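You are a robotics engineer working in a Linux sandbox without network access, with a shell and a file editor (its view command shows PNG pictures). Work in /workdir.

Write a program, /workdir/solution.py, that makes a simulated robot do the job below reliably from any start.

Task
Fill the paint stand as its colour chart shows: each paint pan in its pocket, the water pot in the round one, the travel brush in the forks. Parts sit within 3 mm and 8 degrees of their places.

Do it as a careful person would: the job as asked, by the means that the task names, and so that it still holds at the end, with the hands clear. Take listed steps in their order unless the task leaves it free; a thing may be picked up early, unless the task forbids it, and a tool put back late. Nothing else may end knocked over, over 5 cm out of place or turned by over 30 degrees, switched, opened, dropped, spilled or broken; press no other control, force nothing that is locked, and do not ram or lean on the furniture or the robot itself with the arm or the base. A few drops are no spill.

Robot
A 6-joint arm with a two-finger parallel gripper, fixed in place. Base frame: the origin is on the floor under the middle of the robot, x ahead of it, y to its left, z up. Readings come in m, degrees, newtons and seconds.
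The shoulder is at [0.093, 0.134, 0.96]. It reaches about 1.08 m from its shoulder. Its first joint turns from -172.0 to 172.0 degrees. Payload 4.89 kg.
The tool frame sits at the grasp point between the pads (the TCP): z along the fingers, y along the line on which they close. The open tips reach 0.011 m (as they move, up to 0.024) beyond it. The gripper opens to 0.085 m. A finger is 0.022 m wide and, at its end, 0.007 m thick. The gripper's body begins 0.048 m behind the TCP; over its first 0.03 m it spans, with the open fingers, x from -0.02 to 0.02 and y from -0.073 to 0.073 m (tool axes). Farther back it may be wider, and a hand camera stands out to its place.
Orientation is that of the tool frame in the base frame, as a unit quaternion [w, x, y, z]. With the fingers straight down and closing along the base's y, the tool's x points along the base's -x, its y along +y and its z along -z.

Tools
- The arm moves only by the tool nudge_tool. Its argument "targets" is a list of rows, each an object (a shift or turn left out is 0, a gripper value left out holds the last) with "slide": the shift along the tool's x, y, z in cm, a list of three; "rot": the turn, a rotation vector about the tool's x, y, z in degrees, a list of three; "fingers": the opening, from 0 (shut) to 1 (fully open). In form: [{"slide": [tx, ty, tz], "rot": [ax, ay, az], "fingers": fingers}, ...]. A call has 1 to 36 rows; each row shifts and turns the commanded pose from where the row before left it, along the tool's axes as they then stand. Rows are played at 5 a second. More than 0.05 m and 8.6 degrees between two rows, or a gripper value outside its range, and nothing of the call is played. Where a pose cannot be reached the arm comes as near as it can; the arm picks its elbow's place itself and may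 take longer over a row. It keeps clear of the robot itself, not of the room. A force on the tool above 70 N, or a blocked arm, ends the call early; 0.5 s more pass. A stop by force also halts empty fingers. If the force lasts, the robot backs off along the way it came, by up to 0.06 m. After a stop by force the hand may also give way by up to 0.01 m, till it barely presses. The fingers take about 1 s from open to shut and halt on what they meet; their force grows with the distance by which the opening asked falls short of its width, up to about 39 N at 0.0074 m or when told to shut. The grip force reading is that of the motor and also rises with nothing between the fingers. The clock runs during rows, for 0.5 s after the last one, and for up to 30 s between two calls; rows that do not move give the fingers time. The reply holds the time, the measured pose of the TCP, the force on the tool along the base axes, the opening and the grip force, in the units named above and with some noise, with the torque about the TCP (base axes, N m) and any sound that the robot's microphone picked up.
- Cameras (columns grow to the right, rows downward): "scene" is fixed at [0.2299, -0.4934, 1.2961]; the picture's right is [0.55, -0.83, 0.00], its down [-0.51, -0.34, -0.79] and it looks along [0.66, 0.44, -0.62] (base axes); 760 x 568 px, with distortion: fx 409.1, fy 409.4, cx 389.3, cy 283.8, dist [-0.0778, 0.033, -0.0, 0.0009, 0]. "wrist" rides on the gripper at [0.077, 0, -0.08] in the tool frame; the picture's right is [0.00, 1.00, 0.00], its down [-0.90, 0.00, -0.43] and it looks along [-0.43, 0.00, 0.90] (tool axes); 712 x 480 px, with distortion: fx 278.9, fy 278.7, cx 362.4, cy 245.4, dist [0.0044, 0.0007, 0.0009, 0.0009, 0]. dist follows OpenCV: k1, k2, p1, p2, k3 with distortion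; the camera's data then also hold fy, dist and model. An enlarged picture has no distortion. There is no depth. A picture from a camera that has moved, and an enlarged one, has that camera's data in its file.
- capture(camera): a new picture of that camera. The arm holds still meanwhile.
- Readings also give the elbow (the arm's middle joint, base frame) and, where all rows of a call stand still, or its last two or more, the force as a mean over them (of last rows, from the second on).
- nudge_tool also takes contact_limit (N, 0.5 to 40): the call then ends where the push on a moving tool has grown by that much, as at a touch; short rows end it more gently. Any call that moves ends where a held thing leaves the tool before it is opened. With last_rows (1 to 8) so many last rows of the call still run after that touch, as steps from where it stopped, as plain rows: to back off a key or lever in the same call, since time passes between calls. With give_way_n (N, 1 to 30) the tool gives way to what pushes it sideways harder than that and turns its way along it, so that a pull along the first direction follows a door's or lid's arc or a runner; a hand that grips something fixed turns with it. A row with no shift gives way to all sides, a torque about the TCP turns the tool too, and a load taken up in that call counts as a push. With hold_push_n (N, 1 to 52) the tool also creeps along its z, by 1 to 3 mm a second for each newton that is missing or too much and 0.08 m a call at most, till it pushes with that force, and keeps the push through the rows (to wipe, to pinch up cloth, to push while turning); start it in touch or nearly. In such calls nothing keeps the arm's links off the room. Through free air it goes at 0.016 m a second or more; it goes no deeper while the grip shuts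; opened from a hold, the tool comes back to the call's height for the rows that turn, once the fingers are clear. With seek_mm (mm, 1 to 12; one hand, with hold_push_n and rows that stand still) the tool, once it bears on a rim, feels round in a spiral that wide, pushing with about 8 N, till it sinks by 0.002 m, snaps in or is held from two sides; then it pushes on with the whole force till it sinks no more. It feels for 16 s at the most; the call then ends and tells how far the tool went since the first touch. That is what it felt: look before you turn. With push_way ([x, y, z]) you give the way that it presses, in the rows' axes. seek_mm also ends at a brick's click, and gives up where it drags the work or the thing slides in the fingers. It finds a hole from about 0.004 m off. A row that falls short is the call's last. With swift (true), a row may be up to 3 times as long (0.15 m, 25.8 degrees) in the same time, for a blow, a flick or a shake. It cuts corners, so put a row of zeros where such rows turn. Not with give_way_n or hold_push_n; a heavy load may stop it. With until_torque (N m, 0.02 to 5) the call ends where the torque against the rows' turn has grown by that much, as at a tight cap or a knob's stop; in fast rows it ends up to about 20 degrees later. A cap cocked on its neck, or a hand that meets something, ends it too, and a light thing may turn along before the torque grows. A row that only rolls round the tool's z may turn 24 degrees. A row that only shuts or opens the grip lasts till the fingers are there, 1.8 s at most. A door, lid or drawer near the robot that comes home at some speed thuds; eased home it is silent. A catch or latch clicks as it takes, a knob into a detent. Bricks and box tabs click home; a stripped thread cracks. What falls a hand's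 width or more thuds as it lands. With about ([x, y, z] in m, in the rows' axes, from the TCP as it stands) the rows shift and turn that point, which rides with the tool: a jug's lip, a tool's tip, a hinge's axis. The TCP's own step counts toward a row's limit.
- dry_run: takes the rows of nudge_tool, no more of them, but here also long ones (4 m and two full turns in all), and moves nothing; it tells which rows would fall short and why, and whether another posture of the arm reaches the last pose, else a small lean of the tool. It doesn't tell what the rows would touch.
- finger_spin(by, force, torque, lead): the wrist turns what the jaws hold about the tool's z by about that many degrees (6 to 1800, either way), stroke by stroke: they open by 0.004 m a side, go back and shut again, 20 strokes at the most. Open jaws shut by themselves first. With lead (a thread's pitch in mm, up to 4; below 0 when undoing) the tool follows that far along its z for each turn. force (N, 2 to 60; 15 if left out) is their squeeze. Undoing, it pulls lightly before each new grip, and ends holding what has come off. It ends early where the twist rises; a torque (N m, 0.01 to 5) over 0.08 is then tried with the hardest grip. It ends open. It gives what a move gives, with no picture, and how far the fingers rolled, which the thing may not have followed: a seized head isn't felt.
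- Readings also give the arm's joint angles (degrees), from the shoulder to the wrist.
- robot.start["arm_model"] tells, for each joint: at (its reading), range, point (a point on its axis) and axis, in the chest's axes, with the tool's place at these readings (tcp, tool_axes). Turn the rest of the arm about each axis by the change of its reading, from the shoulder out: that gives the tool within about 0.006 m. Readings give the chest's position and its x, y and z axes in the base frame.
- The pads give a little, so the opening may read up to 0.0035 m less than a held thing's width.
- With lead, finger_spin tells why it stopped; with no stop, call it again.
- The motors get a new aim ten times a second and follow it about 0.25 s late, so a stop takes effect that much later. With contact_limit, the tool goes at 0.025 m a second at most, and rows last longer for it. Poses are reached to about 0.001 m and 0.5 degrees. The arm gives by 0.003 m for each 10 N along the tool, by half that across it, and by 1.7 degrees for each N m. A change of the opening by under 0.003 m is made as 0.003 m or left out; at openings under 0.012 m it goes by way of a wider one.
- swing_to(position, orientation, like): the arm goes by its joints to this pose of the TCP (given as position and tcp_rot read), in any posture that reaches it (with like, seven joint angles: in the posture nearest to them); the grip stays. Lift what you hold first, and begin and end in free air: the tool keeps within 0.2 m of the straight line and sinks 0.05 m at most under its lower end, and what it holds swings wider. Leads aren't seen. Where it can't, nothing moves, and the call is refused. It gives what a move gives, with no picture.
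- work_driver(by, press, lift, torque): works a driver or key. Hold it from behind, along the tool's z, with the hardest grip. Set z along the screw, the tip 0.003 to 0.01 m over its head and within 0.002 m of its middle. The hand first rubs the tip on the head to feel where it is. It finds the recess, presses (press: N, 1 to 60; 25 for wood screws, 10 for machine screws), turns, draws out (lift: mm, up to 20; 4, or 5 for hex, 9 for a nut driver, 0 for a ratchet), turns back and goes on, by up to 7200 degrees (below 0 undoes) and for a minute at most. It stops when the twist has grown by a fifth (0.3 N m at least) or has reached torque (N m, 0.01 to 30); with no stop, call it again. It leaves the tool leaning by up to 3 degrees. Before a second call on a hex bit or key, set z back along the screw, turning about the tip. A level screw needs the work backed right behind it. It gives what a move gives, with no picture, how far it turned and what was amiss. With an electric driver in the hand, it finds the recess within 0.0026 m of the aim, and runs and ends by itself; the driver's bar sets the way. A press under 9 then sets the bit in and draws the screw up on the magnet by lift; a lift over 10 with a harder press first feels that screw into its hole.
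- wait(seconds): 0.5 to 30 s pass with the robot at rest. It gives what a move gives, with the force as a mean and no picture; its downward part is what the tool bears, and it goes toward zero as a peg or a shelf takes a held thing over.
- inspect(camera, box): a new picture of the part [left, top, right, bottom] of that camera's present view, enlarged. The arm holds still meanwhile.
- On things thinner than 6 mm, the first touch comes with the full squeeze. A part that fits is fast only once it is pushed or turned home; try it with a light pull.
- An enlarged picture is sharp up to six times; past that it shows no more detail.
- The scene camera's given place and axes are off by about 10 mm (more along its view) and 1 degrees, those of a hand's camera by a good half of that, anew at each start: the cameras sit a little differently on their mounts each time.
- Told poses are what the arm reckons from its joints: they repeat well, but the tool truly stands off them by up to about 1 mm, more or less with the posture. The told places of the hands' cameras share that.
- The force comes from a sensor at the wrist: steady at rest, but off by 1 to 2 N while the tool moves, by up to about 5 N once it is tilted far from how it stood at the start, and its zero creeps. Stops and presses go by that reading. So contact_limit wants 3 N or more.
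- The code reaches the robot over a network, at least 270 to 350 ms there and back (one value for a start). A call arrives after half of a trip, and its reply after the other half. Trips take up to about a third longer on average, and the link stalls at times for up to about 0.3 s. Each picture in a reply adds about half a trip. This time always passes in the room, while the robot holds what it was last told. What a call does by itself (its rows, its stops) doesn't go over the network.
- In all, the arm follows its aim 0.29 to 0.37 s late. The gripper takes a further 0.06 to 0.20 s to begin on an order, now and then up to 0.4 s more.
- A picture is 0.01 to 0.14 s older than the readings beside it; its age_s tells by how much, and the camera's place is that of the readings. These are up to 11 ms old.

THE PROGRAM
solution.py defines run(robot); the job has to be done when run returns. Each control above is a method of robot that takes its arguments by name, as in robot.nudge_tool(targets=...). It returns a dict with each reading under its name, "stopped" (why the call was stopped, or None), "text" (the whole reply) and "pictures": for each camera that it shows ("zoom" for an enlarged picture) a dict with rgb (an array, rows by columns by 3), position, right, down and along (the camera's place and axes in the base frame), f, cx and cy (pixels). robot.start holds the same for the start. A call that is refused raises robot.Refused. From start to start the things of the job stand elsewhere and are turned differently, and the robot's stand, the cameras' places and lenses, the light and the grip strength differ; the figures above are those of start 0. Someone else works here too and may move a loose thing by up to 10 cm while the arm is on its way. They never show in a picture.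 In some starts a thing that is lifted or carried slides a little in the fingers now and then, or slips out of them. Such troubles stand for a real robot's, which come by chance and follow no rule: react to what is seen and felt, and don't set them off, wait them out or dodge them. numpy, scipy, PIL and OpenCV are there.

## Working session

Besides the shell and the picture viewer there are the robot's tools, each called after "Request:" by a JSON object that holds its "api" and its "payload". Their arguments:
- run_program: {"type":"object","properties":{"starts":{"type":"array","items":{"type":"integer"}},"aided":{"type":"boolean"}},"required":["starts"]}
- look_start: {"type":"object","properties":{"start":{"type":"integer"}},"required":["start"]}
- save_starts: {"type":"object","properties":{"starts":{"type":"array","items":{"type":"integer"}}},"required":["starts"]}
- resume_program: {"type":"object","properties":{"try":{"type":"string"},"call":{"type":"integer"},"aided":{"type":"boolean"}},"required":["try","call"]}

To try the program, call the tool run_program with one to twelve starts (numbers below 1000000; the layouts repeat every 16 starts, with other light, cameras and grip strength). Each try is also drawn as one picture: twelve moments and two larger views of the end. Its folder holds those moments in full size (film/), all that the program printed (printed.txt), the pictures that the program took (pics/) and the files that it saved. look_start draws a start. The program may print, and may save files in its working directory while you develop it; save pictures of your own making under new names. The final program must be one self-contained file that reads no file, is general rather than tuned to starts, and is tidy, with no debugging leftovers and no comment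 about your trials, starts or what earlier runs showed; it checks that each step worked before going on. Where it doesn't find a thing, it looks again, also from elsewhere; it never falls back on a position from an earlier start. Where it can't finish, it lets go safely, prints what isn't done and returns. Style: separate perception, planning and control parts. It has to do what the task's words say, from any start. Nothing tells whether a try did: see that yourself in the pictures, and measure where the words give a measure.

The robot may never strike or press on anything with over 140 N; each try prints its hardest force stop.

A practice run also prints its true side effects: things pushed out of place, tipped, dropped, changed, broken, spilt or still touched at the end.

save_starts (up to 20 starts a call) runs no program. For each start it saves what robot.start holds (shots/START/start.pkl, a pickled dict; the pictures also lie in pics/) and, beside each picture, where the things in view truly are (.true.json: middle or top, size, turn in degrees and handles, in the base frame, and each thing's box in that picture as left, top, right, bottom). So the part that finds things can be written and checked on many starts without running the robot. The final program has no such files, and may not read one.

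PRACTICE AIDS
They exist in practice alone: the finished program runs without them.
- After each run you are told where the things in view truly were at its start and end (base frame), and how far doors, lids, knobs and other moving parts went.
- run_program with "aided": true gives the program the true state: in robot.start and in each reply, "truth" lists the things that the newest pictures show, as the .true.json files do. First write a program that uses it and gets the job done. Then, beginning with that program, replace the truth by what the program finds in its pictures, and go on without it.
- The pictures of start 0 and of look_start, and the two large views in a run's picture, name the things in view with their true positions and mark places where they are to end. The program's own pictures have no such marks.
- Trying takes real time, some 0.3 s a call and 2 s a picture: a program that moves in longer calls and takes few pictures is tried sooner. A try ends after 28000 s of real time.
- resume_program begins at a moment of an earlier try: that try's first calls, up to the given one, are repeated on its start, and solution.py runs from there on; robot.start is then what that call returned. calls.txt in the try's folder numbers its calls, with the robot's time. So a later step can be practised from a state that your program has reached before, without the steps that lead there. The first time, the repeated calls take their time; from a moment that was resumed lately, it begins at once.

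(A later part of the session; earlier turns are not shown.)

Request:
{"api": "run_program", "payload": {"starts": [1], "aided": true}}

```text
start 1: the program ran to its end; ended at 22 s after 26 calls; force stops 0; side effects: none; picture: runs/003_start1/film.png
truly, at the start (base frame, m): paint stand middle [0.771, -0.113, 0.813], turned -90.0 degrees; yellow paint pan middle [0.82, 0.197, 0.772], turned -82.0 degrees; orange paint pan middle [0.768, -0.399, 0.772], turned -10.0 degrees; red paint pan middle [0.727, 0.138, 0.772], turned 174.0 degrees; pink paint pan middle [0.714, -0.293, 0.772], turned -100.0 degrees; purple paint pan middle [0.82, 0.145, 0.772], turned -105.0 degrees; blue paint pan middle [0.765, 0.183, 0.772], turned 105.0 degrees; teal paint pan middle [0.774, -0.291, 0.772], turned -75.0 degrees; green paint pan middle [0.818, 0.091, 0.772], turned -65.0 degrees; brown paint pan middle [0.77, -0.347, 0.772], turned -95.0 degrees; black paint pan middle [0.774, 0.105, 0.772], turned -7.0 degrees; water pot middle [0.712, -0.389, 0.782], turned -90.0 degrees; travel brush middle [0.828, -0.346, 0.782], turned -90.0 degrees
truly, at the end (base frame, m): paint stand middle [0.771, -0.113, 0.813], turned -90.0 degrees; yellow paint pan middle [0.82, 0.197, 0.772], turned -82.0 degrees; orange paint pan middle [0.768, -0.399, 0.772], turned -10.0 degrees; red paint pan middle [0.727, 0.138, 0.772], turned 174.0 degrees; pink paint pan middle [0.714, -0.293, 0.772], turned -100.0 degrees; purple paint pan middle [0.82, 0.145, 0.772], turned -105.0 degrees; blue paint pan middle [0.765, 0.183, 0.772], turned 105.0 degrees; teal paint pan middle [0.774, -0.291, 0.772], turned -75.0 degrees; green paint pan middle [0.818, 0.091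, 0.772], turned -65.0 degrees; brown paint pan middle [0.77, -0.347, 0.772], turned -95.0 degrees; black paint pan middle [0.774, 0.105, 0.772], turned -7.0 degrees; water pot middle [0.712, -0.389, 0.782], turned -90.0 degrees; travel brush middle [0.828, -0.346, 0.782], turned -90.0 degrees; brush board middle [0.77, -0.345, 0.768], turned -90.0 degrees; plywood sheet middle [1.075, -0.435, 0.751], turned -8.0 degrees; spoked wheel middle [1.054, -0.182, 0.751], turned 6.0 degrees
s: [[1.0, 0.0, 0.0], [0.0, 1.0, 0.0], [0.0, 0.0, 1.0]] []
dry every row is in reach
[ 0.711 -0.113  0.92 ] time: 11.1
position: [0.7109, -0.1131, 0.92]
tcp_rot: [0.0, 0.0, 1.0, 0.0]
force: [0.3, 0.0, -0.2]
torque: [0.01, 0.04, 0.01]
gripper_width: 0.0851
finger_force: 0.0
joint angles: [-21.6, 27.5, 0.0, 89.0, 116.5, 90.0, -21.5]
elbow: [0.245, -0.066, 1.3369]
joints allow a turn about the tool's z of: [190.0, -150.0]
chest position: [-0.0, 0.0, 0.9599]
chest axes: [[1.0, 0.0, 0.0], [0.0, 1.0, 0.0], [0.0, 0.0, 1.0]] []
dry every row is in reach
[ 0.788 -0.346  0.92 ] time: 13.6
position: [0.787, -0.346, 0.92]
tcp_rot: [-0.001, 0.0, 1.0, 0.002]
force: [-0.7, 1.0, 0.3]
torque: [-0.16, -0.09, 0.01]
gripper_width: 0.0851
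finger_force: 0.1
joint angles: [-35.0, 47.3, 0.0, 55.4, 102.5, 89.9, -35.0]
elbow: [0.32, -0.1741, 1.2478]
joints allow a turn about the tool's z of: [210.0, -140.0]
chest position: [-0.0, -0.0001, 0.9599]
chest axes: [[1.0, -0.0001, 0.0], [0.0001, 1.0, 0.0], [0.0, 0.0, 1.0]] []
dry every row is in reach
[ 0.788 -0.346  0.84 ] time: 15.3
position: [0.7875, -0.3457, 0.8398]
tcp_rot: [-0.001, 0.0, 1.0, 0.001]
force: [0.1, -0.6, 0.8]
torque: [0.08, 0.01, 0.01]
gripper_width: 0.0851
finger_force: 0.0
joint angles: [-35.0, 51.0, 0.0, 60.7, 111.6, 90.0, -35.0]
elbow: [0.3349, -0.1842, 1.2271]
joints allow a turn about the tool's z of: [210.0, -140.0]
chest position: [-0.0, 0.0, 0.9599]
chest axes: [[1.0, 0.0, -0.0001], [0.0, 1.0, 0.0], [0.0001, 0.0, 1.0]] []
dry every row is in reach
[ 0.788 -0.346  0.84 ] time: 18.9
position: [0.7875, -0.3458, 0.8398]
tcp_rot: [0.0, 0.0, 1.0, 0.0]
force: [-0.2, -0.5, 0.5]
mean force: [-0.2, -0.64, 0.76]
torque: [0.08, -0.02, 0.01]
gripper_width: 0.0
finger_force: 28.0
joint angles: [-35.0, 51.0, 0.0, 60.8, 111.7, 90.0, -35.0]
elbow: [0.3349, -0.1842, 1.2271]
joints allow a turn about the tool's z of: [210.0, -140.0]
chest position: [-0.0, 0.0, 0.9599]
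chest axes: [[1.0, 0.0, 0.0], [0.0, 1.0, 0.0], [0.0, 0.0, 1.0]] []
dry every row is in reach
[ 0.788 -0.346  0.84 ] time: 21.5
position: [0.7875, -0.3458, 0.8398]
tcp_rot: [0.0, 0.0, 1.0, 0.0]
force: [-0.1, -0.8, 0.8]
mean force: [-0.18, -0.63, 0.73]
torque: [0.12, -0.01, 0.01]
gripper_width: 0.0301
finger_force: 0.1
joint angles: [-35.0, 51.0, 0.0, 60.8, 111.7, 90.0, -35.0]
elbow: [0.3349, -0.1842, 1.2271]
joints allow a turn about the tool's z of: [210.0, -140.0]
chest position: [-0.0, 0.0, 0.9599]
chest axes: [[1.0, 0.0, 0.0], [0.0, 1.0, 0.0], [0.0, 0.0, 1.0]] []
```

```bash
cd /workdir; ls -R runs/003_start1 | head -70; cat runs/003_start1/calls.txt | cut -c1-200; head -c 6000 runs/003_start1/printed.txt; python3 - <<'E'
import pickle,numpy as np
from scipy.spatial.transform import Rotation as Rot
for s in range(16):
    d=pickle.load(open(f'shots/{s}/start.pkl','rb'))
    q=d['tcp_rot'];R=Rot.from_quat([q[1],q[2],q[3],q[0]]).as_matrix()
    w=d['pictures']['wrist']
    print(s,np.round(R.T@(w['position']-np.array(d['position'])),4),np.round(R.T@w['along'],3),np.round(R.T@w['right'],3),w['f'],w['cx'],w['cy'],w['dist'],w['model'], d['pictures']['scene']['model'],d['pictures']['scene']['dist'])
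E
```

```text
runs/003_start1:
calls.txt
film
film.png
pics
printed.txt
solution.py

runs/003_start1/film:
00_0s.png
01_0s.png
02_5s.png
03_5s.png
04_11s.png
05_11s.png
06_16s.png
07_16s.png
08_21s.png
09_21s.png
10_22s.png
11_22s.png

runs/003_start1/pics:
000_scene.json
000_scene.png
000_wrist.json
000_wrist.png
003_wrist.json
003_wrist.png
006_wrist.json
006_wrist.png
008_zoom.json
008_zoom.png
011_wrist.json
011_wrist.png
012_zoom.json
012_zoom.png
013_zoom.json
013_zoom.png
021_wrist.json
021_wrist.png
022_zoom.json
022_zoom.png
026_wrist.json
026_wrist.png
030_wrist.json
030_wrist.png
1 0.2 s dry_run
2 2.4 s nudge_tool
3 2.8 s capture
4 3.2 s dry_run
5 4.9 s nudge_tool
6 5.2 s capture
7 5.8 s inspect
8 6.2 s dry_run
9 7.7 s nudge_tool
10 8.0 s capture
11 8.5 s inspect
12 9.0 s inspect
13 9.5 s dry_run
14 11.1 s nudge_tool
15 11.4 s dry_run
16 13.6 s nudge_tool
17 13.9 s dry_run
18 15.3 s nudge_tool
19 15.7 s capture
20 16.2 s inspect
21 16.7 s dry_run
22 18.9 s nudge_tool
23 19.2 s capture
24 19.7 s dry_run
25 21.5 s nudge_tool
26 21.8 s capture
dict_keys(['stopped', 'text', 'time', 'position', 'tcp_rot', 'force', 'torque', 'gripper_width', 'finger_force', 'joint angles', 'elbow', 'chest position', 'chest axes', 'truth', 'pictures', 'arm_model'])
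[{'name': 'paint stand', 'centre': [0.771, -0.113, 0.813], 'size': [0.236, 0.168, 0.127], 'yaw': -90.0, 'tilt': 0, 'foot_top_z': [0.75, 0.877]}, {'name': 'yellow paint pan', 'centre': [0.82, 0.197, 0.772], 'size': [0.019, 0.03, 0.013], 'yaw': -82.0, 'tilt': 0, 'foot_top_z': [0.766, 0.779]}, {'name': 'orange paint pan', 'centre': [0.768, -0.399, 0.772], 'size': [0.019, 0.03, 0.013], 'yaw': -10.0, 'tilt': 0, 'foot_top_z': [0.766, 0.779]}, {'name': 'red paint pan', 'centre': [0.727, 0.138, 0.772], 'size': [0.019, 0.03, 0.013], 'yaw': 174.0, 'tilt': 0, 'foot_top_z': [0.766, 0.779]}, {'name': 'pink paint pan', 'centre': [0.714, -0.293, 0.772], 'size': [0.019, 0.03, 0.013], 'yaw': -100.0, 'tilt': 0, 'foot_top_z': [0.766, 0.779]}, {'name': 'purple paint pan', 'centre': [0.82, 0.145, 0.772], 'size': [0.019, 0.03, 0.013], 'yaw': -105.0, 'tilt': 0, 'foot_top_z': [0.766, 0.779]}, {'name': 'blue paint pan', 'centre': [0.765, 0.183, 0.772], 'size': [0.019, 0.03, 0.013], 'yaw': 105.0, 'tilt': 0, 'foot_top_z': [0.766, 0.779]}, {'name': 'teal paint pan', 'centre': [0.774, -0.291, 0.772], 'size': [0.019, 0.03, 0.013], 'yaw': -75.0, 'tilt': 0, 'foot_top_z': [0.766, 0.779]}, {'name': 'green paint pan', 'centre': [0.818, 0.091, 0.772], 'size': [0.019, 0.03, 0.013], 'yaw': -65.0, 'tilt': 0, 'foot_top_z': [0.766, 0.779]}, {'name': 'brown paint pan', 'centre': [0.77, -0.347, 0.772], 'size': [0.019, 0.03, 0.013], 'yaw': -95.0, 'tilt': 0, 'foot_top_z': [0.766, 0.779]}, {'name': 'black paint pan', 'centre': [0.774, 0.105, 0.772], 'size': [0.019, 0.03, 0.013], 'yaw': -7.0, 'tilt': 0, 'foot_top_z': [0.766, 0.779]}, {'name': 'water pot', 'centre': [0.712, -0.389, 0.782], 'size': [0.036, 0.036, 0.032], 'yaw': -90.0, 'tilt': 0, 'foot_top_z': [0.766, 0.798]}, {'name': 'travel brush', 'centre': [0.828,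 -0.346, 0.782], 'size': [0.134, 0.009, 0.009], 'yaw': -90.0, 'tilt': 6, 'foot_top_z': [0.778, 0.787]}]
dry every row is in reach
[ 0.671 -0.113  1.   ] time: 2.4
position: [0.6705, -0.1129, 0.9995]
tcp_rot: [-0.003, 0.0, 1.0, 0.0]
force: [1.2, -0.3, 0.1]
torque: [0.03, 0.15, 0.0]
gripper_width: 0.0851
finger_force: 0.1
joint angles: [-22.9, 18.5, 0.0, 89.5, 107.7, 90.1, -22.8]
elbow: [0.187, -0.046, 1.3629]
joints allow a turn about the tool's z of: [190.0, -150.0]
chest position: [0.0001, 0.0, 0.9599]
chest axes: [[1.0, 0.0, 0.0], [0.0, 1.0, 0.0], [0.0, 0.0, 1.0]] []
taken dict_keys(['stopped', 'text', 'taken', 'truth', 'pictures'])
dry every row is in reach
[ 0.711 -0.113  0.9  ] time: 4.9
position: [0.7111, -0.1132, 0.9002]
tcp_rot: [-0.002, 0.0, 1.0, 0.0]
force: [-0.3, 0.5, 0.0]
torque: [-0.07, -0.05, 0.02]
gripper_width: 0.0851
finger_force: 0.0
joint angles: [-21.6, 28.8, 0.0, 90.2, 118.8, 90.0, -21.5]
elbow: [0.253, -0.069, 1.3318]
joints allow a turn about the tool's z of: [190.0, -150.0]
chest position: [-0.0, 0.0, 0.9599]
chest axes: [[1.0, 0.0, 0.0], [0.0, 1.0, 0.0], [0.0, 0.0, 1.0]] []
2.00 times; it has an f, cx and cy of its own {'position': array([ 0.6343, -0.1133,  0.9803]), 'right': array([ 2.9e-03,  1.0e+00, -4.0e-04]), 'down': array([ 0.9029, -0.0025,  0.4299]), 'along': array([ 0.4299, -0.0015, -0.9029]), 'f': 558.9, 'cx': 361.2, 'cy': 291.6, 'age_s': 0.029, 'rgb': (481, 712, 3)}
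dry every row is in reach
[ 0.741 -0.113  0.83 ] time: 7.7
position: [0.7409, -0.1133, 0.8299]
tcp_rot: [-0.001, 0.0, 1.0, 0.0]
force: [0.3, 0.2, 0.1]
torque: [-0.04, 0.04, 0.01]
gripper_width: 0.0851
finger_force: 0.1
joint angles: [-20.6, 37.3, 0.0, 88.0, 125.1, 90.0, -20.6]
elbow: [0.3028, -0.084, 1.298]
joints allow a turn about the tool's z of: [190.0, -150.0]
chest position: [-0.0, 0.0, 0.9599]
chest axes: [[1.0, 0.0, 0.0], [0.0, 1.0, 0.0], [0.0, 0.0, 1.0]] []
dry every row is in reach
[ 0.711 -0.113  0.92 ] time: 11.1
position: [0.7109, -0.1131, 0.92]
tcp_rot: [0.0, 0.0, 1.0, 0.0]
force: [0.3, 0.0, -0.2]
torque: [0.01, 0.04, 0.01]
gripper_width: 0.0851
finger_force: 0.0
joint angles: [-21.6, 27.5, 0.0, 89.0, 116.5, 90.0, -21.5]
elbow: [0.245, -0.066, 1.3369]
joints allow a turn about the tool's z of: [190.0, -150.0]
chest position: [-0.0, 0.0, 0.9599]
chest axes: [[1.0, 0.0, 0.0], [0.0, 1.0, 0.0], [0.0, 0.0, 1.0]] []
dry every row is in reach
[ 0.788 -0.346  0.92 ] time: 13.6
position: [0.787, -0.346, 0.92]
tcp_rot: [-0.001, 0.0, 1.0, 0.002]
force: [-0.7, 1.0, 0.3]
torque: [-0.16, -0.09, 0.01]
gripper_width: 0.0851
finger_force: 0.1
joint angles: [-35.0, 47.3, 0.0, 55.4, 102.5, 89.9, -35.0]
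elbow: [0.32, -0.1741, 1.2478]
joints allow a turn about the tool's z of: [210.0, -140.0]
chest position: [-0.0, -0.0001, 0.9599]
chest axes: [[1.0, -0.0001, 0.0], [0.0001, 1.0, 0.0], [0.0, 0.0, 1.0]] []
dry every row is in reach
[ 0.788 -0.346  0.84 ] time: 15.3
position: [0.7875, -0.3457, 0.8398]
tcp_rot: [-0.001, 0.0, 1.0, 0.001]
force: [0.1, -0.6, 0.8]
torque: [0.08, 0.01, 0.01]
gripper_width: 0.0851
finger_force: 0.0
joint angles: [-35.0, 51.0, 0.0, 60.7, 111.6, 90.0, -35.0]
elbow: [0.3349, -0.1842, 1.2271]
joints allow a turn about the tool's z of: [210.0, -140.0]
chest position: [-0.0, 0.0, 0.9599]
chest axes: [[1.0, 0.0, -0.0001], [0.0, 1.0, 0.0], [0.0001, 0.0, 1.0]] []
dry every row is in reach
[ 0.788 -0.346  0.84 ] time: 18.9
position: [0.7875, -0.3458, 0.8398]
tcp_rot: [0.0, 0.0, 1.0, 0.0]
force: [-0.2, -0.5, 0.5]
mean force: [-0.2, -0.64, 0.76]
torque: [0.08, -0.02, 0.01]
gripper_width: 0.0
finger_force: 28.0
joint angles: [-35.0, 51.0, 0.0, 60.8, 111.7, 90.0, -35.0]
elbow: [0.3349, -0.1842, 1.2271]
joints allow a turn about the tool's z of: [210.0, -140.0]
chest position: [-0.0, 0.0, 0.9599]
chest axes: [[1.0, 0.0, 0.0], [0.0, 1.0, 0.0], [0.0, 0.0, 1.0]] []
dry every row is in reach
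[ 0.788 -0.346  0.84 ] time: 21.5
position: [0.7875, -0.3458, 0.8398]
tcp_rot: [0.0, 0.0, 1.0, 0.0]
force: [-0.1, -0.8, 0.8]
mean force: [0 [ 0.0764  0.0004 -0.0799] [-0.43  -0.001  0.903] [-0.001  1.     0.001] 278.9 362.4 245.4 [0.0044 0.0007 0.0009 0.0009 0.    ] radial radial [-0.0778  0.033  -0.      0.0009  0.    ]
1 [ 0.0768 -0.0002 -0.0798] [-0.43  -0.001  0.903] [-0.003  1.     0.   ] 278.9 362.4 245.4 [0.0044 0.0007 0.0009 0.0009 0.    ] radial radial [-0.0778  0.033  -0.      0.0009  0.    ]
2 [ 0.0779  0.0002 -0.0798] [-0.43  -0.     0.903] [0.    1.    0.001] 278.9 362.4 245.4 [0.0044 0.0007 0.0009 0.0009 0.    ] radial radial [-0.0778  0.033  -0.      0.0009  0.    ]
3 [ 0.0767 -0.0002 -0.0802] [-0.43   0.002  0.903] [-0.001  1.    -0.003] 278.9 362.4 245.4 [0.0044 0.0007 0.0009 0.0009 0.    ] radial radial [-0.0778  0.033  -0.      0.0009  0.    ]
4 [ 0.0772 -0.0001 -0.0803] [-0.43  -0.     0.903] [-0.001  1.    -0.   ] 278.9 362.4 245.4 [0.0044 0.0007 0.0009 0.0009 0.    ] radial radial [-0.0778  0.033  -0.      0.0009  0.    ]
5 [ 0.077   0.0002 -0.0799] [-0.431 -0.     0.903] [0.001 1.    0.001] 278.9 362.4 245.4 [0.0044 0.0007 0.0009 0.0009 0.    ] radial radial [-0.0778  0.033  -0.      0.0009  0.    ]
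6 [ 0.0771 -0.0001 -0.0801] [-0.43   0.001  0.903] [-0.     1.    -0.001] 278.9 362.4 245.4 [0.0044 0.0007 0.0009 0.0009 0.    ] radial radial [-0.0778  0.033  -0.      0.0009  0.    ]
7 [ 0.0769  0.0004 -0.0801] [-0.43   0.     0.903] [ 0.  1. -0.] 278.9 362.4 245.4 [0.0044 0.0007 0.0009 0.0009 0.    ] radial radial [-0.0778  0.033  -0.      0.0009  0.    ]
8 [ 0.0765 -0.0004 -0.0798] [-0.43  -0.001  0.903] [-0.001  1.     0.   ] 278.9 362.4 245.4 [0.0044 0.0007 0.0009 0.0009 0.    ] radial radial [-0.0778  0.033  -0.      0.0009  0.    ]
9 [ 0.077  -0.0004 -0.0802] [-0.43  -0.001  0.903] [-0.     1.     0.001] 278.9 362.4 245.4 [0.0044 0.0007 0.0009 0.0009 0.    ] radial radial [-0.0778  0.033  -0.      0.0009  0.    ]
10 [ 0.0772  0.     -0.0799] [-0.43   0.002  0.903] [ 0.001  1.    -0.001] 278.9 362.4 245.4 [0.0044 0.0007 0.0009 0.0009 0.    ] radial radial [-0.0778  0.033  -0.      0.0009  0.    ]
11 [ 0.0766  0.     -0.0803] [-0.428  0.001  0.904] [0.002 1.    0.   ] 278.9 362.4 245.4 [0.0044 0.0007 0.0009 0.0009 0.    ] radial radial [-0.0778  0.033  -0.      0.0009  0.    ]
12 [ 0.0769  0.0007 -0.08  ] [-0.43   0.     0.903] [ 0.  1. -0.] 278.9 362.4 245.4 [0.0044 0.0007 0.0009 0.0009 0.    ] radial radial [-0.0778  0.033  -0.      0.0009  0.    ]
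13 [ 0.0767 -0.0001 -0.08  ] [-0.43  -0.     0.903] [-0.001  1.    -0.   ] 278.9 362.4 245.4 [0.0044 0.0007 0.0009 0.0009 0.    ] radial radial [-0.0778  0.033  -0.      0.0009  0.    ]
14 [ 0.0764 -0.0003 -0.08  ] [-0.429 -0.     0.903] [-0.001  1.     0.   ] 278.9 362.4 245.4 [0.0044 0.0007 0.0009 0.0009 0.    ] radial radial [-0.0778  0.033  -0.      0.0009  0.    ]
15 [ 0.0769  0.0005 -0.0799] [-0.431  0.     0.903] [0.002 1.    0.   ] 278.9 362.4 245.4 [0.0044 0.0007 0.0009 0.0009 0.    ] radial radial [-0.0778  0.033  -0.      0.0009  0.    ]
```

View /workdir/runs/003_start1/pics/006_wrist.png

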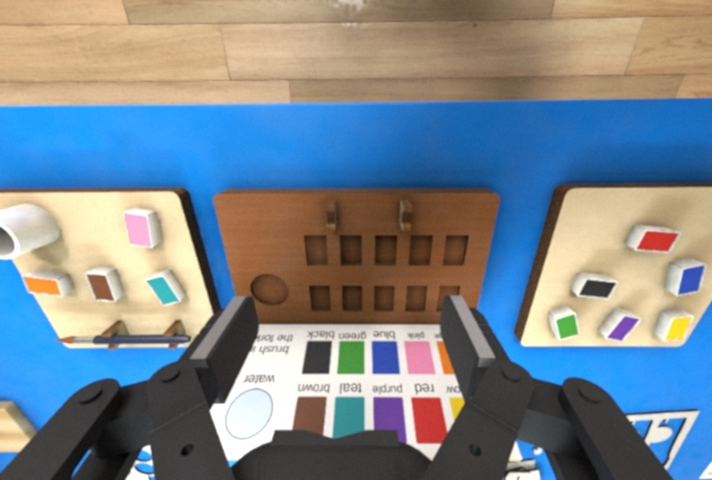

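View /workdir/runs/003_start1/pics/011_wrist.png

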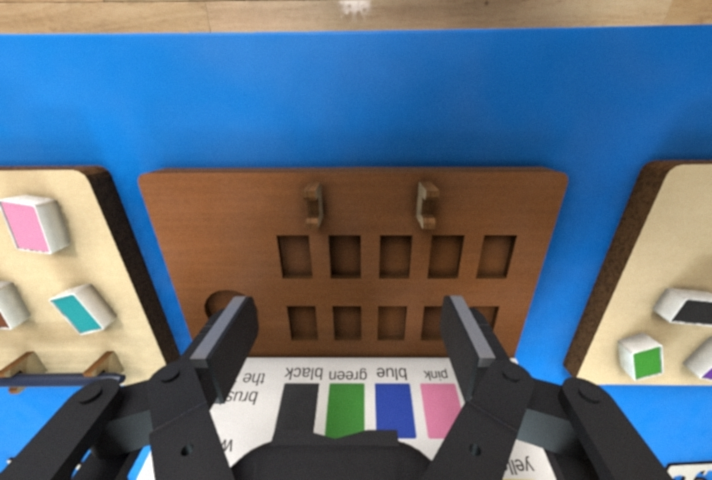

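View /workdir/runs/003_start1/pics/012_zoom.png

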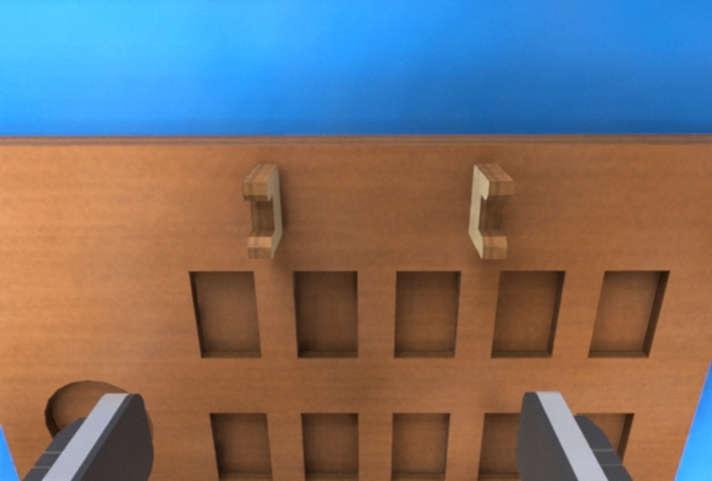

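View /workdir/runs/003_start1/pics/013_zoom.png

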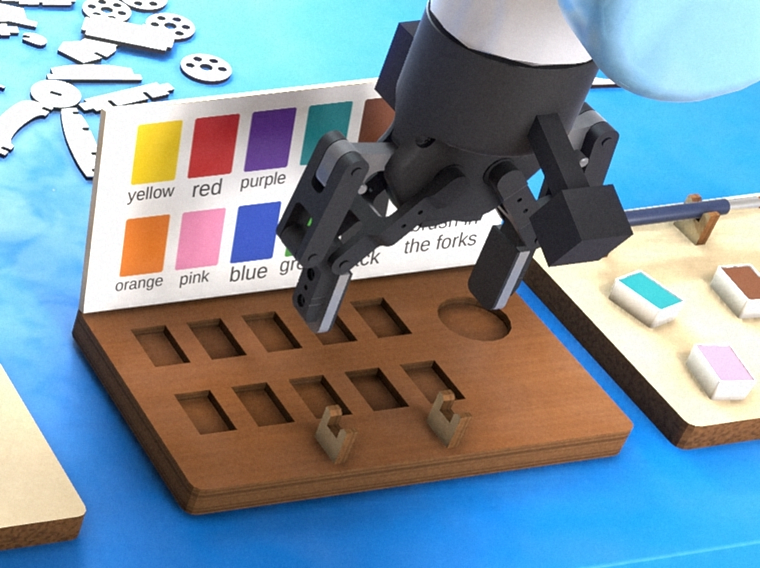

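View /workdir/runs/003_start1/pics/022_zoom.png

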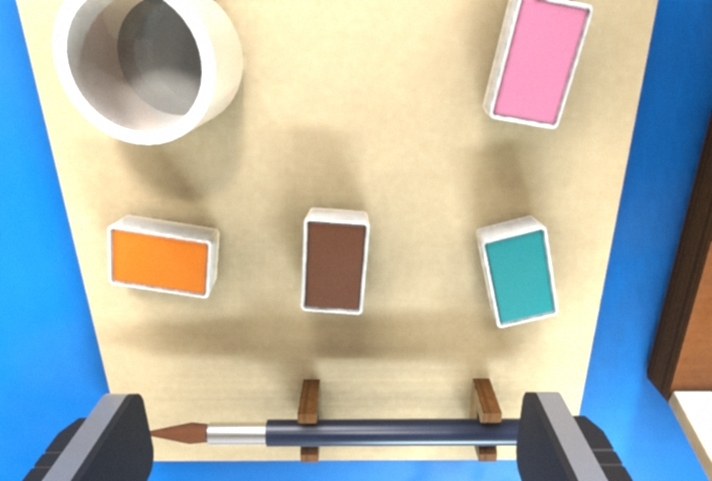

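View /workdir/runs/003_start1/pics/030_wrist.png

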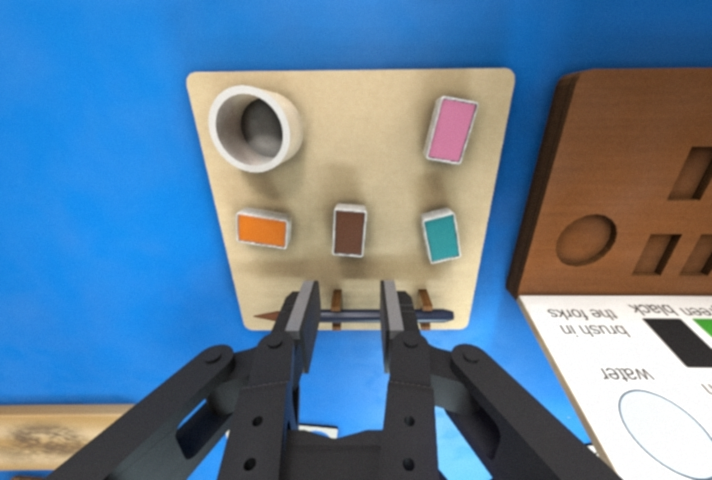

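View /workdir/runs/003_start1/film.png

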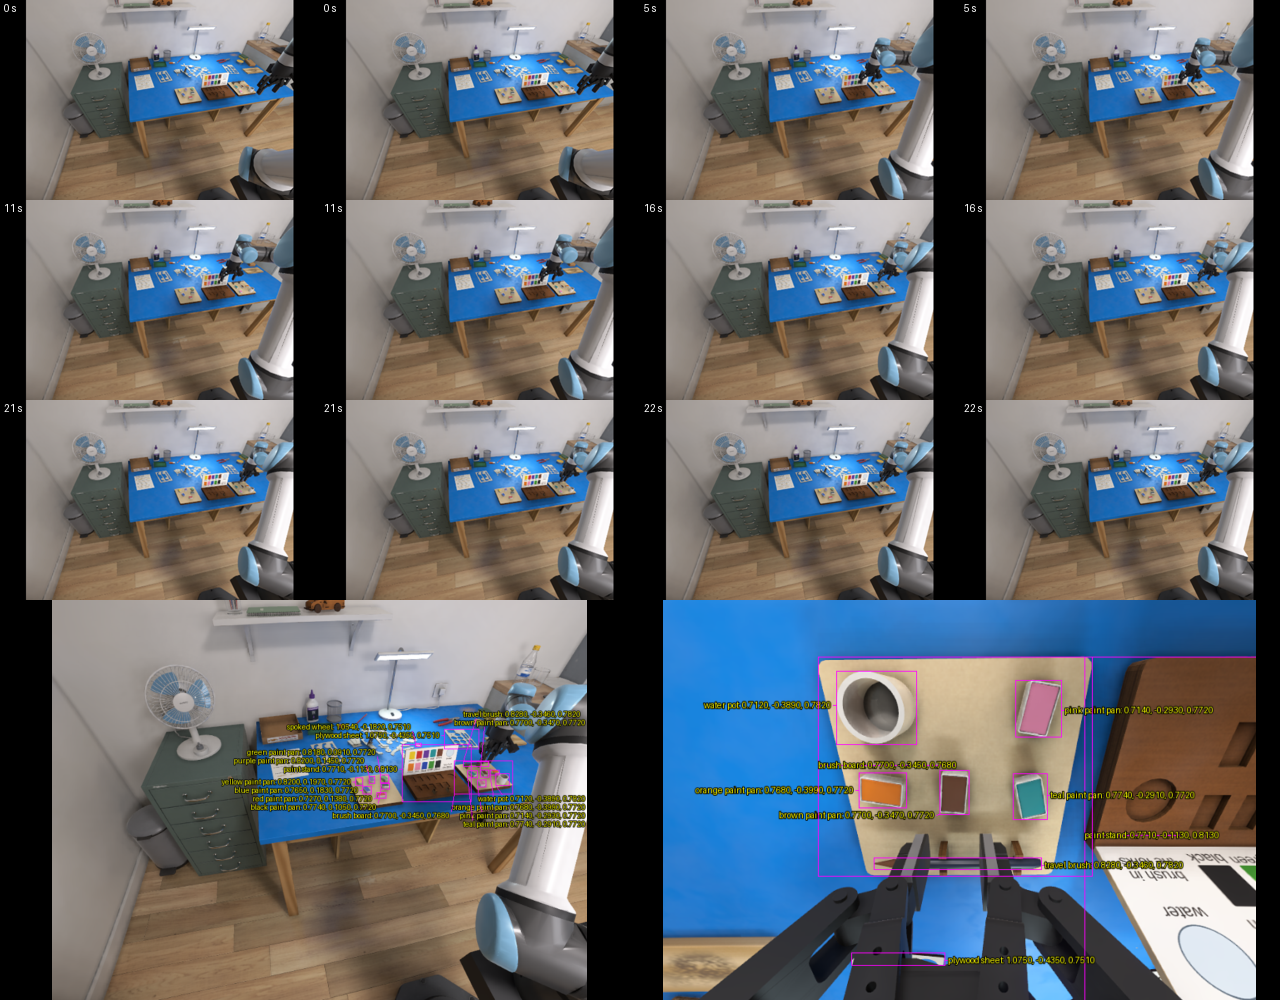

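```bash
cd /workdir; cat > dev/explore_head.py <<'E'
import numpy as np, pickle, json, os
from scipy.spatial.transform import Rotation as Rot

def R_of(q): return Rot.from_quat([q[1],q[2],q[3],q[0]]).as_matrix()
def down(yaw, pitch=0, roll=0):
    c,s=np.cos(np.radians(yaw)),np.sin(np.radians(yaw))
    R=np.array([[c,s,0],[s,-c,0],[0,0,-1.]])
    return R@Rot.from_euler('YX',[pitch,roll],degrees=True).as_matrix()
CAM=np.array([0.077,0,-0.08]); AL=np.array([-0.43,0,0.903])
class X:
    def __init__(s,robot):
        s.r=robot; st=robot.start
        s.P=np.array(st['position']);s.R=R_of(st['tcp_rot']);s.log=[];s.last=st
        s.T={t['name']:t for t in st['truth']}
    def go(s,p,Rn,f=None,settle=2,**kw):
        p=np.array(p,float)
        rv=Rot.from_matrix(s.R.T@Rn).as_rotvec()
        n=int(max(1,np.ceil(np.linalg.norm(p-s.P)/0.045),np.ceil(np.degrees(np.linalg.norm(rv))/8)))
        rows=[];Rc=s.R.copy()
        for i in range(n):
            r={'slide':list(Rc.T@(p-s.P)/n*100),'rot':list(np.degrees(rv)/n)}
            if f is not None: r['fingers']=f
            rows.append(r);Rc=Rc@Rot.from_rotvec(rv/n).as_matrix()
        rows+=[{}]*settle
        o=s.r.nudge_tool(targets=rows,**kw)
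        s.P,s.R=p,Rn; s.last=o
        if o['stopped'] or np.linalg.norm(np.array(o['position'])-p)>0.002: print('!!',p,o['text'])
        return o
    def shot(s,box=None,cam='wrist',tag=''):
        o=s.r.capture(camera=cam) if box is None else s.r.inspect(camera=cam,box=box)
        pic=list(o['pictures'].values())[0]
        s.log.append(dict(tag=tag,pic=pic,truth=o.get('truth'),read={k:v for k,v in s.last.items() if k not in('pictures','truth')},P=s.P,R=s.R))
    def look(s,pt,R,dist,up=0.25):
        d=AL+up*np.array([0.903,0,0.43]); d/=np.linalg.norm(d)
        return s.go(np.array(pt)-R@(CAM+d*dist),R)
    def save(s): pickle.dump(s.log,open('log.pkl','wb'))
E
cat dev/explore_head.py > solution.py; cat >> solution.py <<'E'
def run(robot):
    x=X(robot); print(os.getcwd())
    c=np.array(x.T['paint stand']['centre']); c[2]=0.77; c[0]-=0.015
    x.go([0.65,-0.1,1.0],down(180),1.0)
    B=[170,40,550,296]
    for yaw,pitch,roll,d in[(180,0,0,0.26),(130,0,0,0.26),(90,0,0,0.26),(90,20,0,0.26),(130,-15,10,0.28),(180,-20,0,0.3),(180,15,0,0.26),(180,0,20,0.27),(180,0,-20,0.27),(230,0,0,0.26),(270,0,0,0.26),(270,-15,0,0.28),(220,10,-15,0.27)]:
        x.look(c,down(yaw,pitch,roll),d); x.shot(B,tag='stand')
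    x.go([0.68,-0.113,0.93],down(180))
    x.shot(tag='full')
    for dy in(-0.06,0,0.06):
        x.go([0.745,-0.113+dy,0.82],down(180)); x.shot([222,80,502,268],tag='stand_close')
    x.go([0.70,-0.113,0.93],down(180))
    x.go([0.70,-0.113,0.93],down(180,30)); x.shot([170,60,550,316],tag='chart')
    x.go([0.70,-0.113,0.95],down(180))
    b=np.array([0.78,-0.345,0.775])
    for yaw,pitch,roll,d in[(180,0,0,0.24),(120,0,0,0.25),(180,20,0,0.24),(180,-15,0,0.26),(240,0,0,0.26)]:
        x.look(b,down(yaw,pitch,roll),d); x.shot(B,tag='board')
    x.go([0.7,-0.345,0.95],down(180))
    x.go([0.6,0.1,0.95],down(180-30))
    for f in(1,0.45,0.25,0):
        x.go([0.6,0.1,0.95],down(180-30),f,settle=6); x.shot([222,230,502,418],tag='fingers')
    x.shot(cam='scene')
    x.save()
    print([ (l['read']['position'],l['read']['tcp_rot']) for l in x.log][:2])
E
```

```text
(no output)
```

Request:
{"api": "run_program", "payload": {"starts": [1], "aided": true}}

```text
start 1: the program ran to its end; ended at 94 s after 60 calls; force stops 0; side effects: none; picture: runs/004_start1/film.png
truly, at the start (base frame, m): paint stand middle [0.771, -0.113, 0.813], turned -90.0 degrees; yellow paint pan middle [0.82, 0.197, 0.772], turned -82.0 degrees; orange paint pan middle [0.768, -0.399, 0.772], turned -10.0 degrees; red paint pan middle [0.727, 0.138, 0.772], turned 174.0 degrees; pink paint pan middle [0.714, -0.293, 0.772], turned -100.0 degrees; purple paint pan middle [0.82, 0.145, 0.772], turned -105.0 degrees; blue paint pan middle [0.765, 0.183, 0.772], turned 105.0 degrees; teal paint pan middle [0.774, -0.291, 0.772], turned -75.0 degrees; green paint pan middle [0.818, 0.091, 0.772], turned -65.0 degrees; brown paint pan middle [0.77, -0.347, 0.772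], turned -95.0 degrees; black paint pan middle [0.774, 0.105, 0.772], turned -7.0 degrees; water pot middle [0.712, -0.389, 0.782], turned -90.0 degrees; travel brush middle [0.828, -0.346, 0.782], turned -90.0 degrees
truly, at the end (base frame, m): paint stand middle [0.771, -0.113, 0.813], turned -90.0 degrees; yellow paint pan middle [0.82, 0.197, 0.772], turned -82.0 degrees; red paint pan middle [0.727, 0.138, 0.772], turned 174.0 degrees; pink paint pan middle [0.714, -0.293, 0.772], turned -100.0 degrees; purple paint pan middle [0.82, 0.145, 0.772], turned -105.0 degrees; blue paint pan middle [0.765, 0.183, 0.772], turned 105.0 degrees; teal paint pan middle [0.774, -0.291, 0.772], turned -75.0 degrees; green paint pan middle [0.818, 0.091, 0.772], turned -65.0 degrees; brown paint pan middle [0.77, -0.347, 0.772], turned -95.0 degrees; black paint pan middle [0.774, 0.105, 0.772], turned -7.0 degrees; travel brush middle [0.828, -0.346, 0.782], turned -90.0 degrees; pan board middle [0.77, 0.145, 0.758], turned -90.0 degrees; wing mirror middle [1.066, 0.139, 0.751], turned 40.0 degrees; side panel middle [1.083, 0.038, 0.804], turned 16.0 degrees; windscreen frame middle [1.083, 0.067, 0.788], turned 100.0 degrees; spent plywood sheet middle [1.07, 0.275, 0.751], turned 7.0 degrees
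! [0.6  0.1  0.95] time: 80.8
position: [0.7899, 0.1608, 0.9011]
tcp_rot: [0.08, 0.469, 0.879, -0.021]
force: [-0.3, 0.0, -0.3]
mean force: [0.0, 0.86, -0.21]
torque: [-0.01, -0.06, 0.01]
gripper_width: 0.0851
finger_force: 0.0
joint angles: [4.3, 37.6, 0.0, 77.7, 121.8, 96.9, 60.1]
elbow: [0.3181, 0.0269, 1.297]
joints allow a turn about the tool's z of: [110.0, -230.0]
chest position: [-0.0, 0.0, 0.9599]
chest axes: [[1.0, 0.0001, 0.0], [-0.0001, 1.0, 0.0], [0.0, 0.0, 1.0]]
!! [0.6  0.1  0.95] time: 83.2
position: [0.7899, 0.1608, 0.9011]
tcp_rot: [0.08, 0.469, 0.879, -0.021]
force: [-0.5, -0.2, 0.0]
mean force: [-0.27, -0.06, -0.21]
torque: [0.03, -0.07, 0.01]
gripper_width: 0.0851
finger_force: 0.0
joint angles: [4.3, 37.6, 0.0, 77.7, 121.8, 96.9, 60.1]
elbow: [0.3181, 0.0269, 1.297]
joints allow a turn about the tool's z of: [110.0, -230.0]
chest position: [-0.0, 0.0, 0.9599]
chest axes: [[1.0, 0.0, 0.0], [0.0, 1.0, 0.0], [0.0, 0.0, 1.0]]
!! [0.6  0.1  0.95] time: 86.7
position: [0.7899, 0.1608, 0.9011]
tcp_rot: [0.08, 0.469, 0.879, -0.021]
force: [-0.1, 0.1, -0.3]
mean force: [-0.3, -0.06, -0.23]
torque: [-0.02, -0.03, 0.0]
gripper_width: 0.0388
finger_force: 0.0
joint angles: [4.3, 37.6, 0.0, 77.7, 121.8, 96.9, 60.1]
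elbow: [0.3181, 0.0269, 1.297]
joints allow a turn about the tool's z of: [110.0, -230.0]
chest position: [-0.0, 0.0, 0.9599]
chest axes: [[1.0, 0.0, 0.0], [0.0, 1.0, 0.0], [0.0, 0.0, 1.0]]
!! [0.6  0.1  0.95] time: 90.0
position: [0.7899, 0.1608, 0.9011]
tcp_rot: [0.08, 0.469, 0.879, -0.021]
force: [-0.3, 0.1, -0.2]
mean force: [-0.3, -0.05, -0.18]
torque: [-0.03, -0.05, 0.01]
gripper_width: 0.0217
finger_force: 0.0
joint angles: [4.3, 37.6, 0.0, 77.7, 121.8, 96.9, 60.1]
elbow: [0.3181, 0.0269, 1.297]
joints allow a turn about the tool's z of: [110.0, -230.0]
chest position: [-0.0, 0.0, 0.9599]
chest axes: [[1.0, 0.0, 0.0], [0.0, 1.0, 0.0], [0.0, 0.0, 1.0]]
!! [0.6  0.1  0.95] time: 93.3
position: [0.7899, 0.1608, 0.9011]
tcp_rot: [0.08, 0.469, 0.879, -0.021]
force: [-0.5, -0.4, -0.2]
mean force: [-0.34, -0.01, -0.13]
torque: [0.05, -0.09, 0.02]
gripper_width: 0.0
finger_force: 30.7
joint angles: [4.3, 37.6, 0.0, 77.7, 121.8, 96.9, 60.1]
elbow: [0.3181, 0.0269, 1.297]
joints allow a turn about the tool's z of: [110.0, -230.0]
chest position: [-0.0, 0.0, 0.9599]
chest axes: [[1.0, 0.0, 0.0], [0.0, 1.0, 0.0], [0.0, 0.0, 1.0]]
[([0.7813, -0.1122, 0.9442], [-0.001, 0.0, 1.0, 0.0]), ([0.7727, -0.1324, 0.9447], [-0.001, 0.422, 0.907, 0.0])]
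```

Request:
{"api": "save_starts", "payload": {"starts": [16,17,20,26,42,36]}}

```text
shots/16: start.pkl, pics/000_scene.true.json, pics/000_wrist.true.json
shots/17: start.pkl, pics/000_scene.true.json, pics/000_wrist.true.json
shots/20: start.pkl, pics/000_scene.true.json, pics/000_wrist.true.json
shots/26: start.pkl, pics/000_scene.true.json, pics/000_wrist.true.json
shots/42: start.pkl, pics/000_scene.true.json, pics/000_wrist.true.json
shots/36: start.pkl, pics/000_scene.true.json, pics/000_wrist.true.json
```

```bash
cd /workdir; ls runs/004_start1; head -c 1500 runs/004_start1/printed.txt; python3 - <<'E'
import pickle,json,numpy as np
for s in (0,16,1,17,4,20,36,10,26,42):
    d=pickle.load(open(f'shots/{s}/start.pkl','rb'))
    t={x['name']:x for x in json.load(open(f'shots/{s}/pics/000_scene.true.json'))['things']}
    print(s,d['position'],t['paint stand']['centre'],t['paint stand']['yaw'],t['red paint pan']['centre'],t['red paint pan']['yaw'],t['travel brush']['centre'],np.round(d['pictures']['scene']['position'],2),d['pictures']['scene']['f'],d['pictures']['wrist']['f'])
E
```

```text
calls.txt
film
film.png
log.pkl
pics
printed.txt
solution.py
/workdir/runs/004_start1
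!! [ 0.86077095 -0.345       0.91080752] time: 67.2
position: [0.8307, -0.3549, 0.9231]
tcp_rot: [-0.099, 0.227, 0.969, 0.0]
force: [0.1, -0.4, 1.1]
torque: [0.04, -0.01, 0.01]
gripper_width: 0.0851
finger_force: 0.1
joint angles: [-32.7, 73.6, 0.0, 1.8, 64.7, 93.8, -6.1]
elbow: [0.4071, -0.2141, 1.0801]
out of reach, approached as far as the arm can: row 5 (row 5: joint 3 at its end (1 is at the shoulder); short by 0.005 m and 4.0 degrees)
joints allow a turn about the tool's z of: [180.0, -160.0]
chest position: [-0.0, 0.0, 0.9599]
chest axes: [[1.0, 0.0001, 0.0], [-0.0001, 1.0, 0.0], [0.0, 0.0, 1.0]]
!! [ 0.75936652 -0.345       0.95048535] time: 70.2
position: [0.7352, -0.3072, 0.9473]
tcp_rot: [0.196, 0.217, 0.954, -0.068]
force: [0.1, 1.1, -0.4]
mean force: [-0.22, 1.15, -0.17]
torque: [-0.12, -0.02, -0.06]
gripper_width: 0.0851
finger_force: 0.1
joint angles: [-35.3, 28.8, 0.0, 92.6, 145.3, 88.6, -9.5]
elbow: [0.2309, -0.113, 1.332]
joints allow a turn about the tool's z of: [180.0, -160.0]
chest position: [-0.0, 0.0, 0.9599]
chest axes: [[1.0, 0.0, 0.0], [0.0, 1.0, 0.0], [0.0, 0.0, 1.0]]
!! [ 0.79274427 -0.32292628  0.94984617] time: 73.7
position: [0.7744, -0.3015, 0.9499]
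tcp_rot: [0.04, -0.291, 0.953, -0.068]
force: [0.1, 1.0, 0.1]
mean force: [-0.13, 0.97, -0.25]
torque: [-0.12, 0.02, -0.01]
gripper_width: 0.0851
finger_force: 0.0
joint angles: [-32.3, 37.2, 0.0, 71.4, 117.6, 91.6, -66.4]
elbow: [0.281, -0.132, 1.2979]
joints allow a turn 0 [0.56, 0.0142, 1.0753] [0.832, -0.072, 0.813] 20.0 [0.81, 0.139, 0.772] -163.0 [0.87, -0.301, 0.782] [ 0.23 -0.49  1.3 ] 409.1 278.9
16 [0.5129, -0.2598, 1.0876] [0.832, -0.072, 0.813] 20.0 [0.81, 0.139, 0.772] -163.0 [0.87, -0.301, 0.782] [ 0.06 -0.64  1.3 ] 332.9 278.9
1 [0.4209, -0.1004, 1.0567] [0.771, -0.113, 0.813] -90.0 [0.727, 0.138, 0.772] 174.0 [0.828, -0.346, 0.782] [0.06 0.5  1.45] 371.6 278.9
17 [0.3815, -0.2215, 1.059] [0.771, -0.113, 0.813] -90.0 [0.727, 0.138, 0.772] 174.0 [0.828, -0.346, 0.782] [0.06 0.49 1.3 ] 381.0 278.9
4 [0.5265, -0.2466, 1.0926] [0.92, -0.058, 0.813] 80.0 [0.87, 0.2, 0.772] -42.0 [0.913, -0.315, 0.782] [ 0.41 -0.64  1.3 ] 338.0 278.9
20 [0.5318, 0.1768, 1.0393] [0.92, -0.058, 0.813] 80.0 [0.87, 0.2, 0.772] -42.0 [0.913, -0.315, 0.782] [ 0.06 -0.5   1.3 ] 317.8 278.9
36 [0.4058, -0.2876, 1.0504] [0.92, -0.057, 0.813] 80.0 [0.87, 0.2, 0.772] -42.0 [0.913, -0.315, 0.782] [ 0.4  -0.64  1.29] 346.3 278.9
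10 [0.3964, -0.4113, 1.0902] [0.959, -0.048, 0.813] -178.0 [0.872, 0.141, 0.772] 5.0 [0.954, -0.299, 0.782] [ 0.06 -0.49  1.3 ] 380.9 278.9
26 [0.5979, -0.2301, 1.1017] [0.959, -0.048, 0.813] -178.0 [0.872, 0.141, 0.772] 5.0 [0.954, -0.299, 0.782] [0.06 0.64 1.3 ] 312.9 278.9
42 [0.3854, 0.3306, 1.0728] [0.959, -0.048, 0.813] -178.0 [0.872, 0.141, 0.772] 5.0 [0.954, -0.299, 0.782] [ 0.4  -0.49  1.3 ] 375.4 278.9
```

```bash
cd /workdir; cat > dev/sheet.py <<'E'
import cv2,numpy as np
def sheet(ims,fn,cols=4,w=480,labels=None):
    T=[]
    h=int(max(i.shape[0]*w/i.shape[1] for i in ims))+1
    for k,i in enumerate(ims):
        r=cv2.resize(i,(w,int(i.shape[0]*w/i.shape[1])),interpolation=cv2.INTER_AREA if i.shape[1]>w else cv2.INTER_CUBIC)
        if r.ndim==2: r=np.dstack([r]*3)
        t=np.zeros((h,w,3),np.uint8);t[:r.shape[0]]=r
        cv2.putText(t,str(k if labels is None else labels[k]),(4,16),0,0.5,(255,255,0),2);T.append(t)
    while len(T)%cols: T.append(np.zeros_like(T[0]))
    cv2.imwrite(fn,np.vstack([np.hstack(T[i:i+cols]) for i in range(0,len(T),cols)])[:,:,::-1])
E
python3 - <<'E'
import pickle,sys,numpy as np
sys.path.insert(0,'dev')
from sheet import sheet
from scipy.spatial.transform import Rotation as Rot
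L=pickle.load(open('runs/004_start1/log.pkl','rb'))
sheet([l['pic']['rgb'] for l in L[:24]],'dev/a.png',cols=5,w=356)
for l in L[:18]:
    q=l['read']['tcp_rot'];R=Rot.from_quat([q[1],q[2],q[3],q[0]]).as_matrix();w=l['pic']
    print(l['tag'],np.round(R.T@(w['position']-np.array(l['read']['position'])),4),np.round(R.T@w['along'],4),np.round(R.T@w['right'],4),np.round(np.array(l['read']['position'])-l['P'],4),np.round(np.degrees(Rot.from_matrix(l['R'].T@R).as_rotvec()),2),w['f'],w['cx'],w['cy'],w['rgb'].shape)
E
```

```text
stand [ 0.077  -0.0005 -0.0798] [-0.4314 -0.0012  0.9021] [-2.4e-03  1.0e+00  1.0e-04] [-0.0002  0.0008 -0.0006] [ 0.    0.11 -0.  ] 523.6 361.1 385.7 (481, 712, 3)
stand [ 0.0769  0.0001 -0.0803] [-4.314e-01 -6.000e-04  9.021e-01] [-1.8e-03  1.0e+00 -2.0e-04] [ 0.0003  0.0001 -0.0001] [ 0.05  0.1  -0.1 ] 523.6 361.1 385.7 (481, 712, 3)
stand [ 0.0768  0.     -0.0797] [-0.4325 -0.001   0.9017] [-0.0023  1.     -0.    ] [ 0.      0.0006 -0.0002] [ 0.    0.16 -0.16] 523.6 361.1 385.7 (481, 712, 3)
stand [ 0.0771  0.0003 -0.08  ] [-4.316e-01 -3.000e-04  9.021e-01] [-2.5e-03  1.0e+00 -9.0e-04] [0.     0.0002 0.    ] [-0.01  0.19  0.08] 523.6 361.1 385.7 (481, 712, 3)
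stand [ 0.077 -0.    -0.08 ] [-0.4299 -0.0019  0.9029] [-0.0021  1.0001  0.0011] [0.0003 0.0006 0.0004] [ 0.12  0.09 -0.13] 523.6 361.1 385.7 (481, 712, 3)
stand [ 0.0768 -0.0001 -0.0801] [-0.4299 -0.0026  0.9029] [-0.0012  1.      0.0023] [0.0004 0.0005 0.0004] [-0.23 -0.04  0.04] 523.6 361.1 385.7 (481, 712, 3)
stand [ 0.0767 -0.0002 -0.08  ] [-4.295e-01 -9.000e-04  9.030e-01] [-0.0022  1.     -0.    ] [ 0.      0.0003 -0.0001] [ 0.1  -0.05  0.13] 523.6 361.1 385.7 (481, 712, 3)
stand [ 0.0769  0.0001 -0.0798] [-0.4297 -0.0021  0.903 ] [-5.0e-04  1.0e+00  2.1e-03] [0.0001 0.0005 0.0004] [ 0.04  0.11 -0.02] 523.6 361.1 385.7 (481, 712, 3)
stand [ 0.0769 -0.0001 -0.0799] [-0.4309 -0.0021  0.9023] [-9.0e-04  1.0e+00  1.9e-03] [0.0003 0.0001 0.0003] [-0.15  0.   -0.  ] 523.6 361.1 385.7 (481, 712, 3)
stand [ 0.0772 -0.0006 -0.0797] [-4.303e-01  7.000e-04  9.027e-01] [-0.0017  1.0001 -0.0017] [0.0002 0.0007 0.0004] [ 0.26 -0.01 -0.05] 523.6 361.1 385.7 (481, 712, 3)
stand [ 0.0772  0.0001 -0.0799] [-0.43   -0.0019  0.9028] [-0.0024  1.      0.0011] [0.0002 0.0008 0.0001] [ 0.08 -0.08  0.16] 523.6 361.1 385.7 (481, 712, 3)
stand [ 0.077  -0.0001 -0.0803] [-4.292e-01 -8.000e-04  9.032e-01] [-3.e-04  1.e+00  8.e-04] [-0.0003  0.0001  0.0002] [ 0.1  -0.03  0.15] 523.6 361.1 385.7 (481, 712, 3)
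stand [ 0.077  -0.     -0.0798] [-0.4316 -0.0012  0.9021] [-1.7e-03  1.0e+00  5.0e-04] [0.0003 0.0002 0.0004] [-0.1   0.12  0.13] 523.6 361.1 385.7 (481, 712, 3)
full [ 0.077  -0.0005 -0.0802] [-0.4293 -0.0015  0.9032] [-1.8e-03  1.0e+00  8.0e-04] [ 0.0002  0.0006 -0.0002] [-0.23 -0.23 -0.  ] 278.9 362.4 245.4 (480, 712, 3)
stand_close [ 0.0767  0.0001 -0.0801] [-0.4295 -0.0017  0.903 ] [-1.9e-03  1.0e+00  9.0e-04] [-0.0001  0.0004 -0.0002] [-0.23 -0.23 -0.  ] 709.8 357.5 422.4 (481, 712, 3)
stand_close [ 0.077  -0.0003 -0.0797] [-0.4295 -0.0018  0.903 ] [-0.002  1.     0.001] [-0.0001  0.0005  0.    ] [-0.23 -0.23 -0.  ] 709.8 357.5 422.4 (481, 712, 3)
stand_close [ 0.0769 -0.0003 -0.0796] [-0.4293 -0.0017  0.9031] [-0.0018  1.      0.001 ] [-0.0001  0.0009  0.0006] [-0.23 -0.23 -0.  ] 709.8 357.5 422.4 (481, 712, 3)
chart [ 0.0769 -0.0004 -0.0799] [-0.4307  0.001   0.9025] [-0.0017  1.     -0.0021] [0.0001 0.0009 0.0005] [-0.11  0.02 -0.03] 523.4 361.0 348.2 (481, 712, 3)
```

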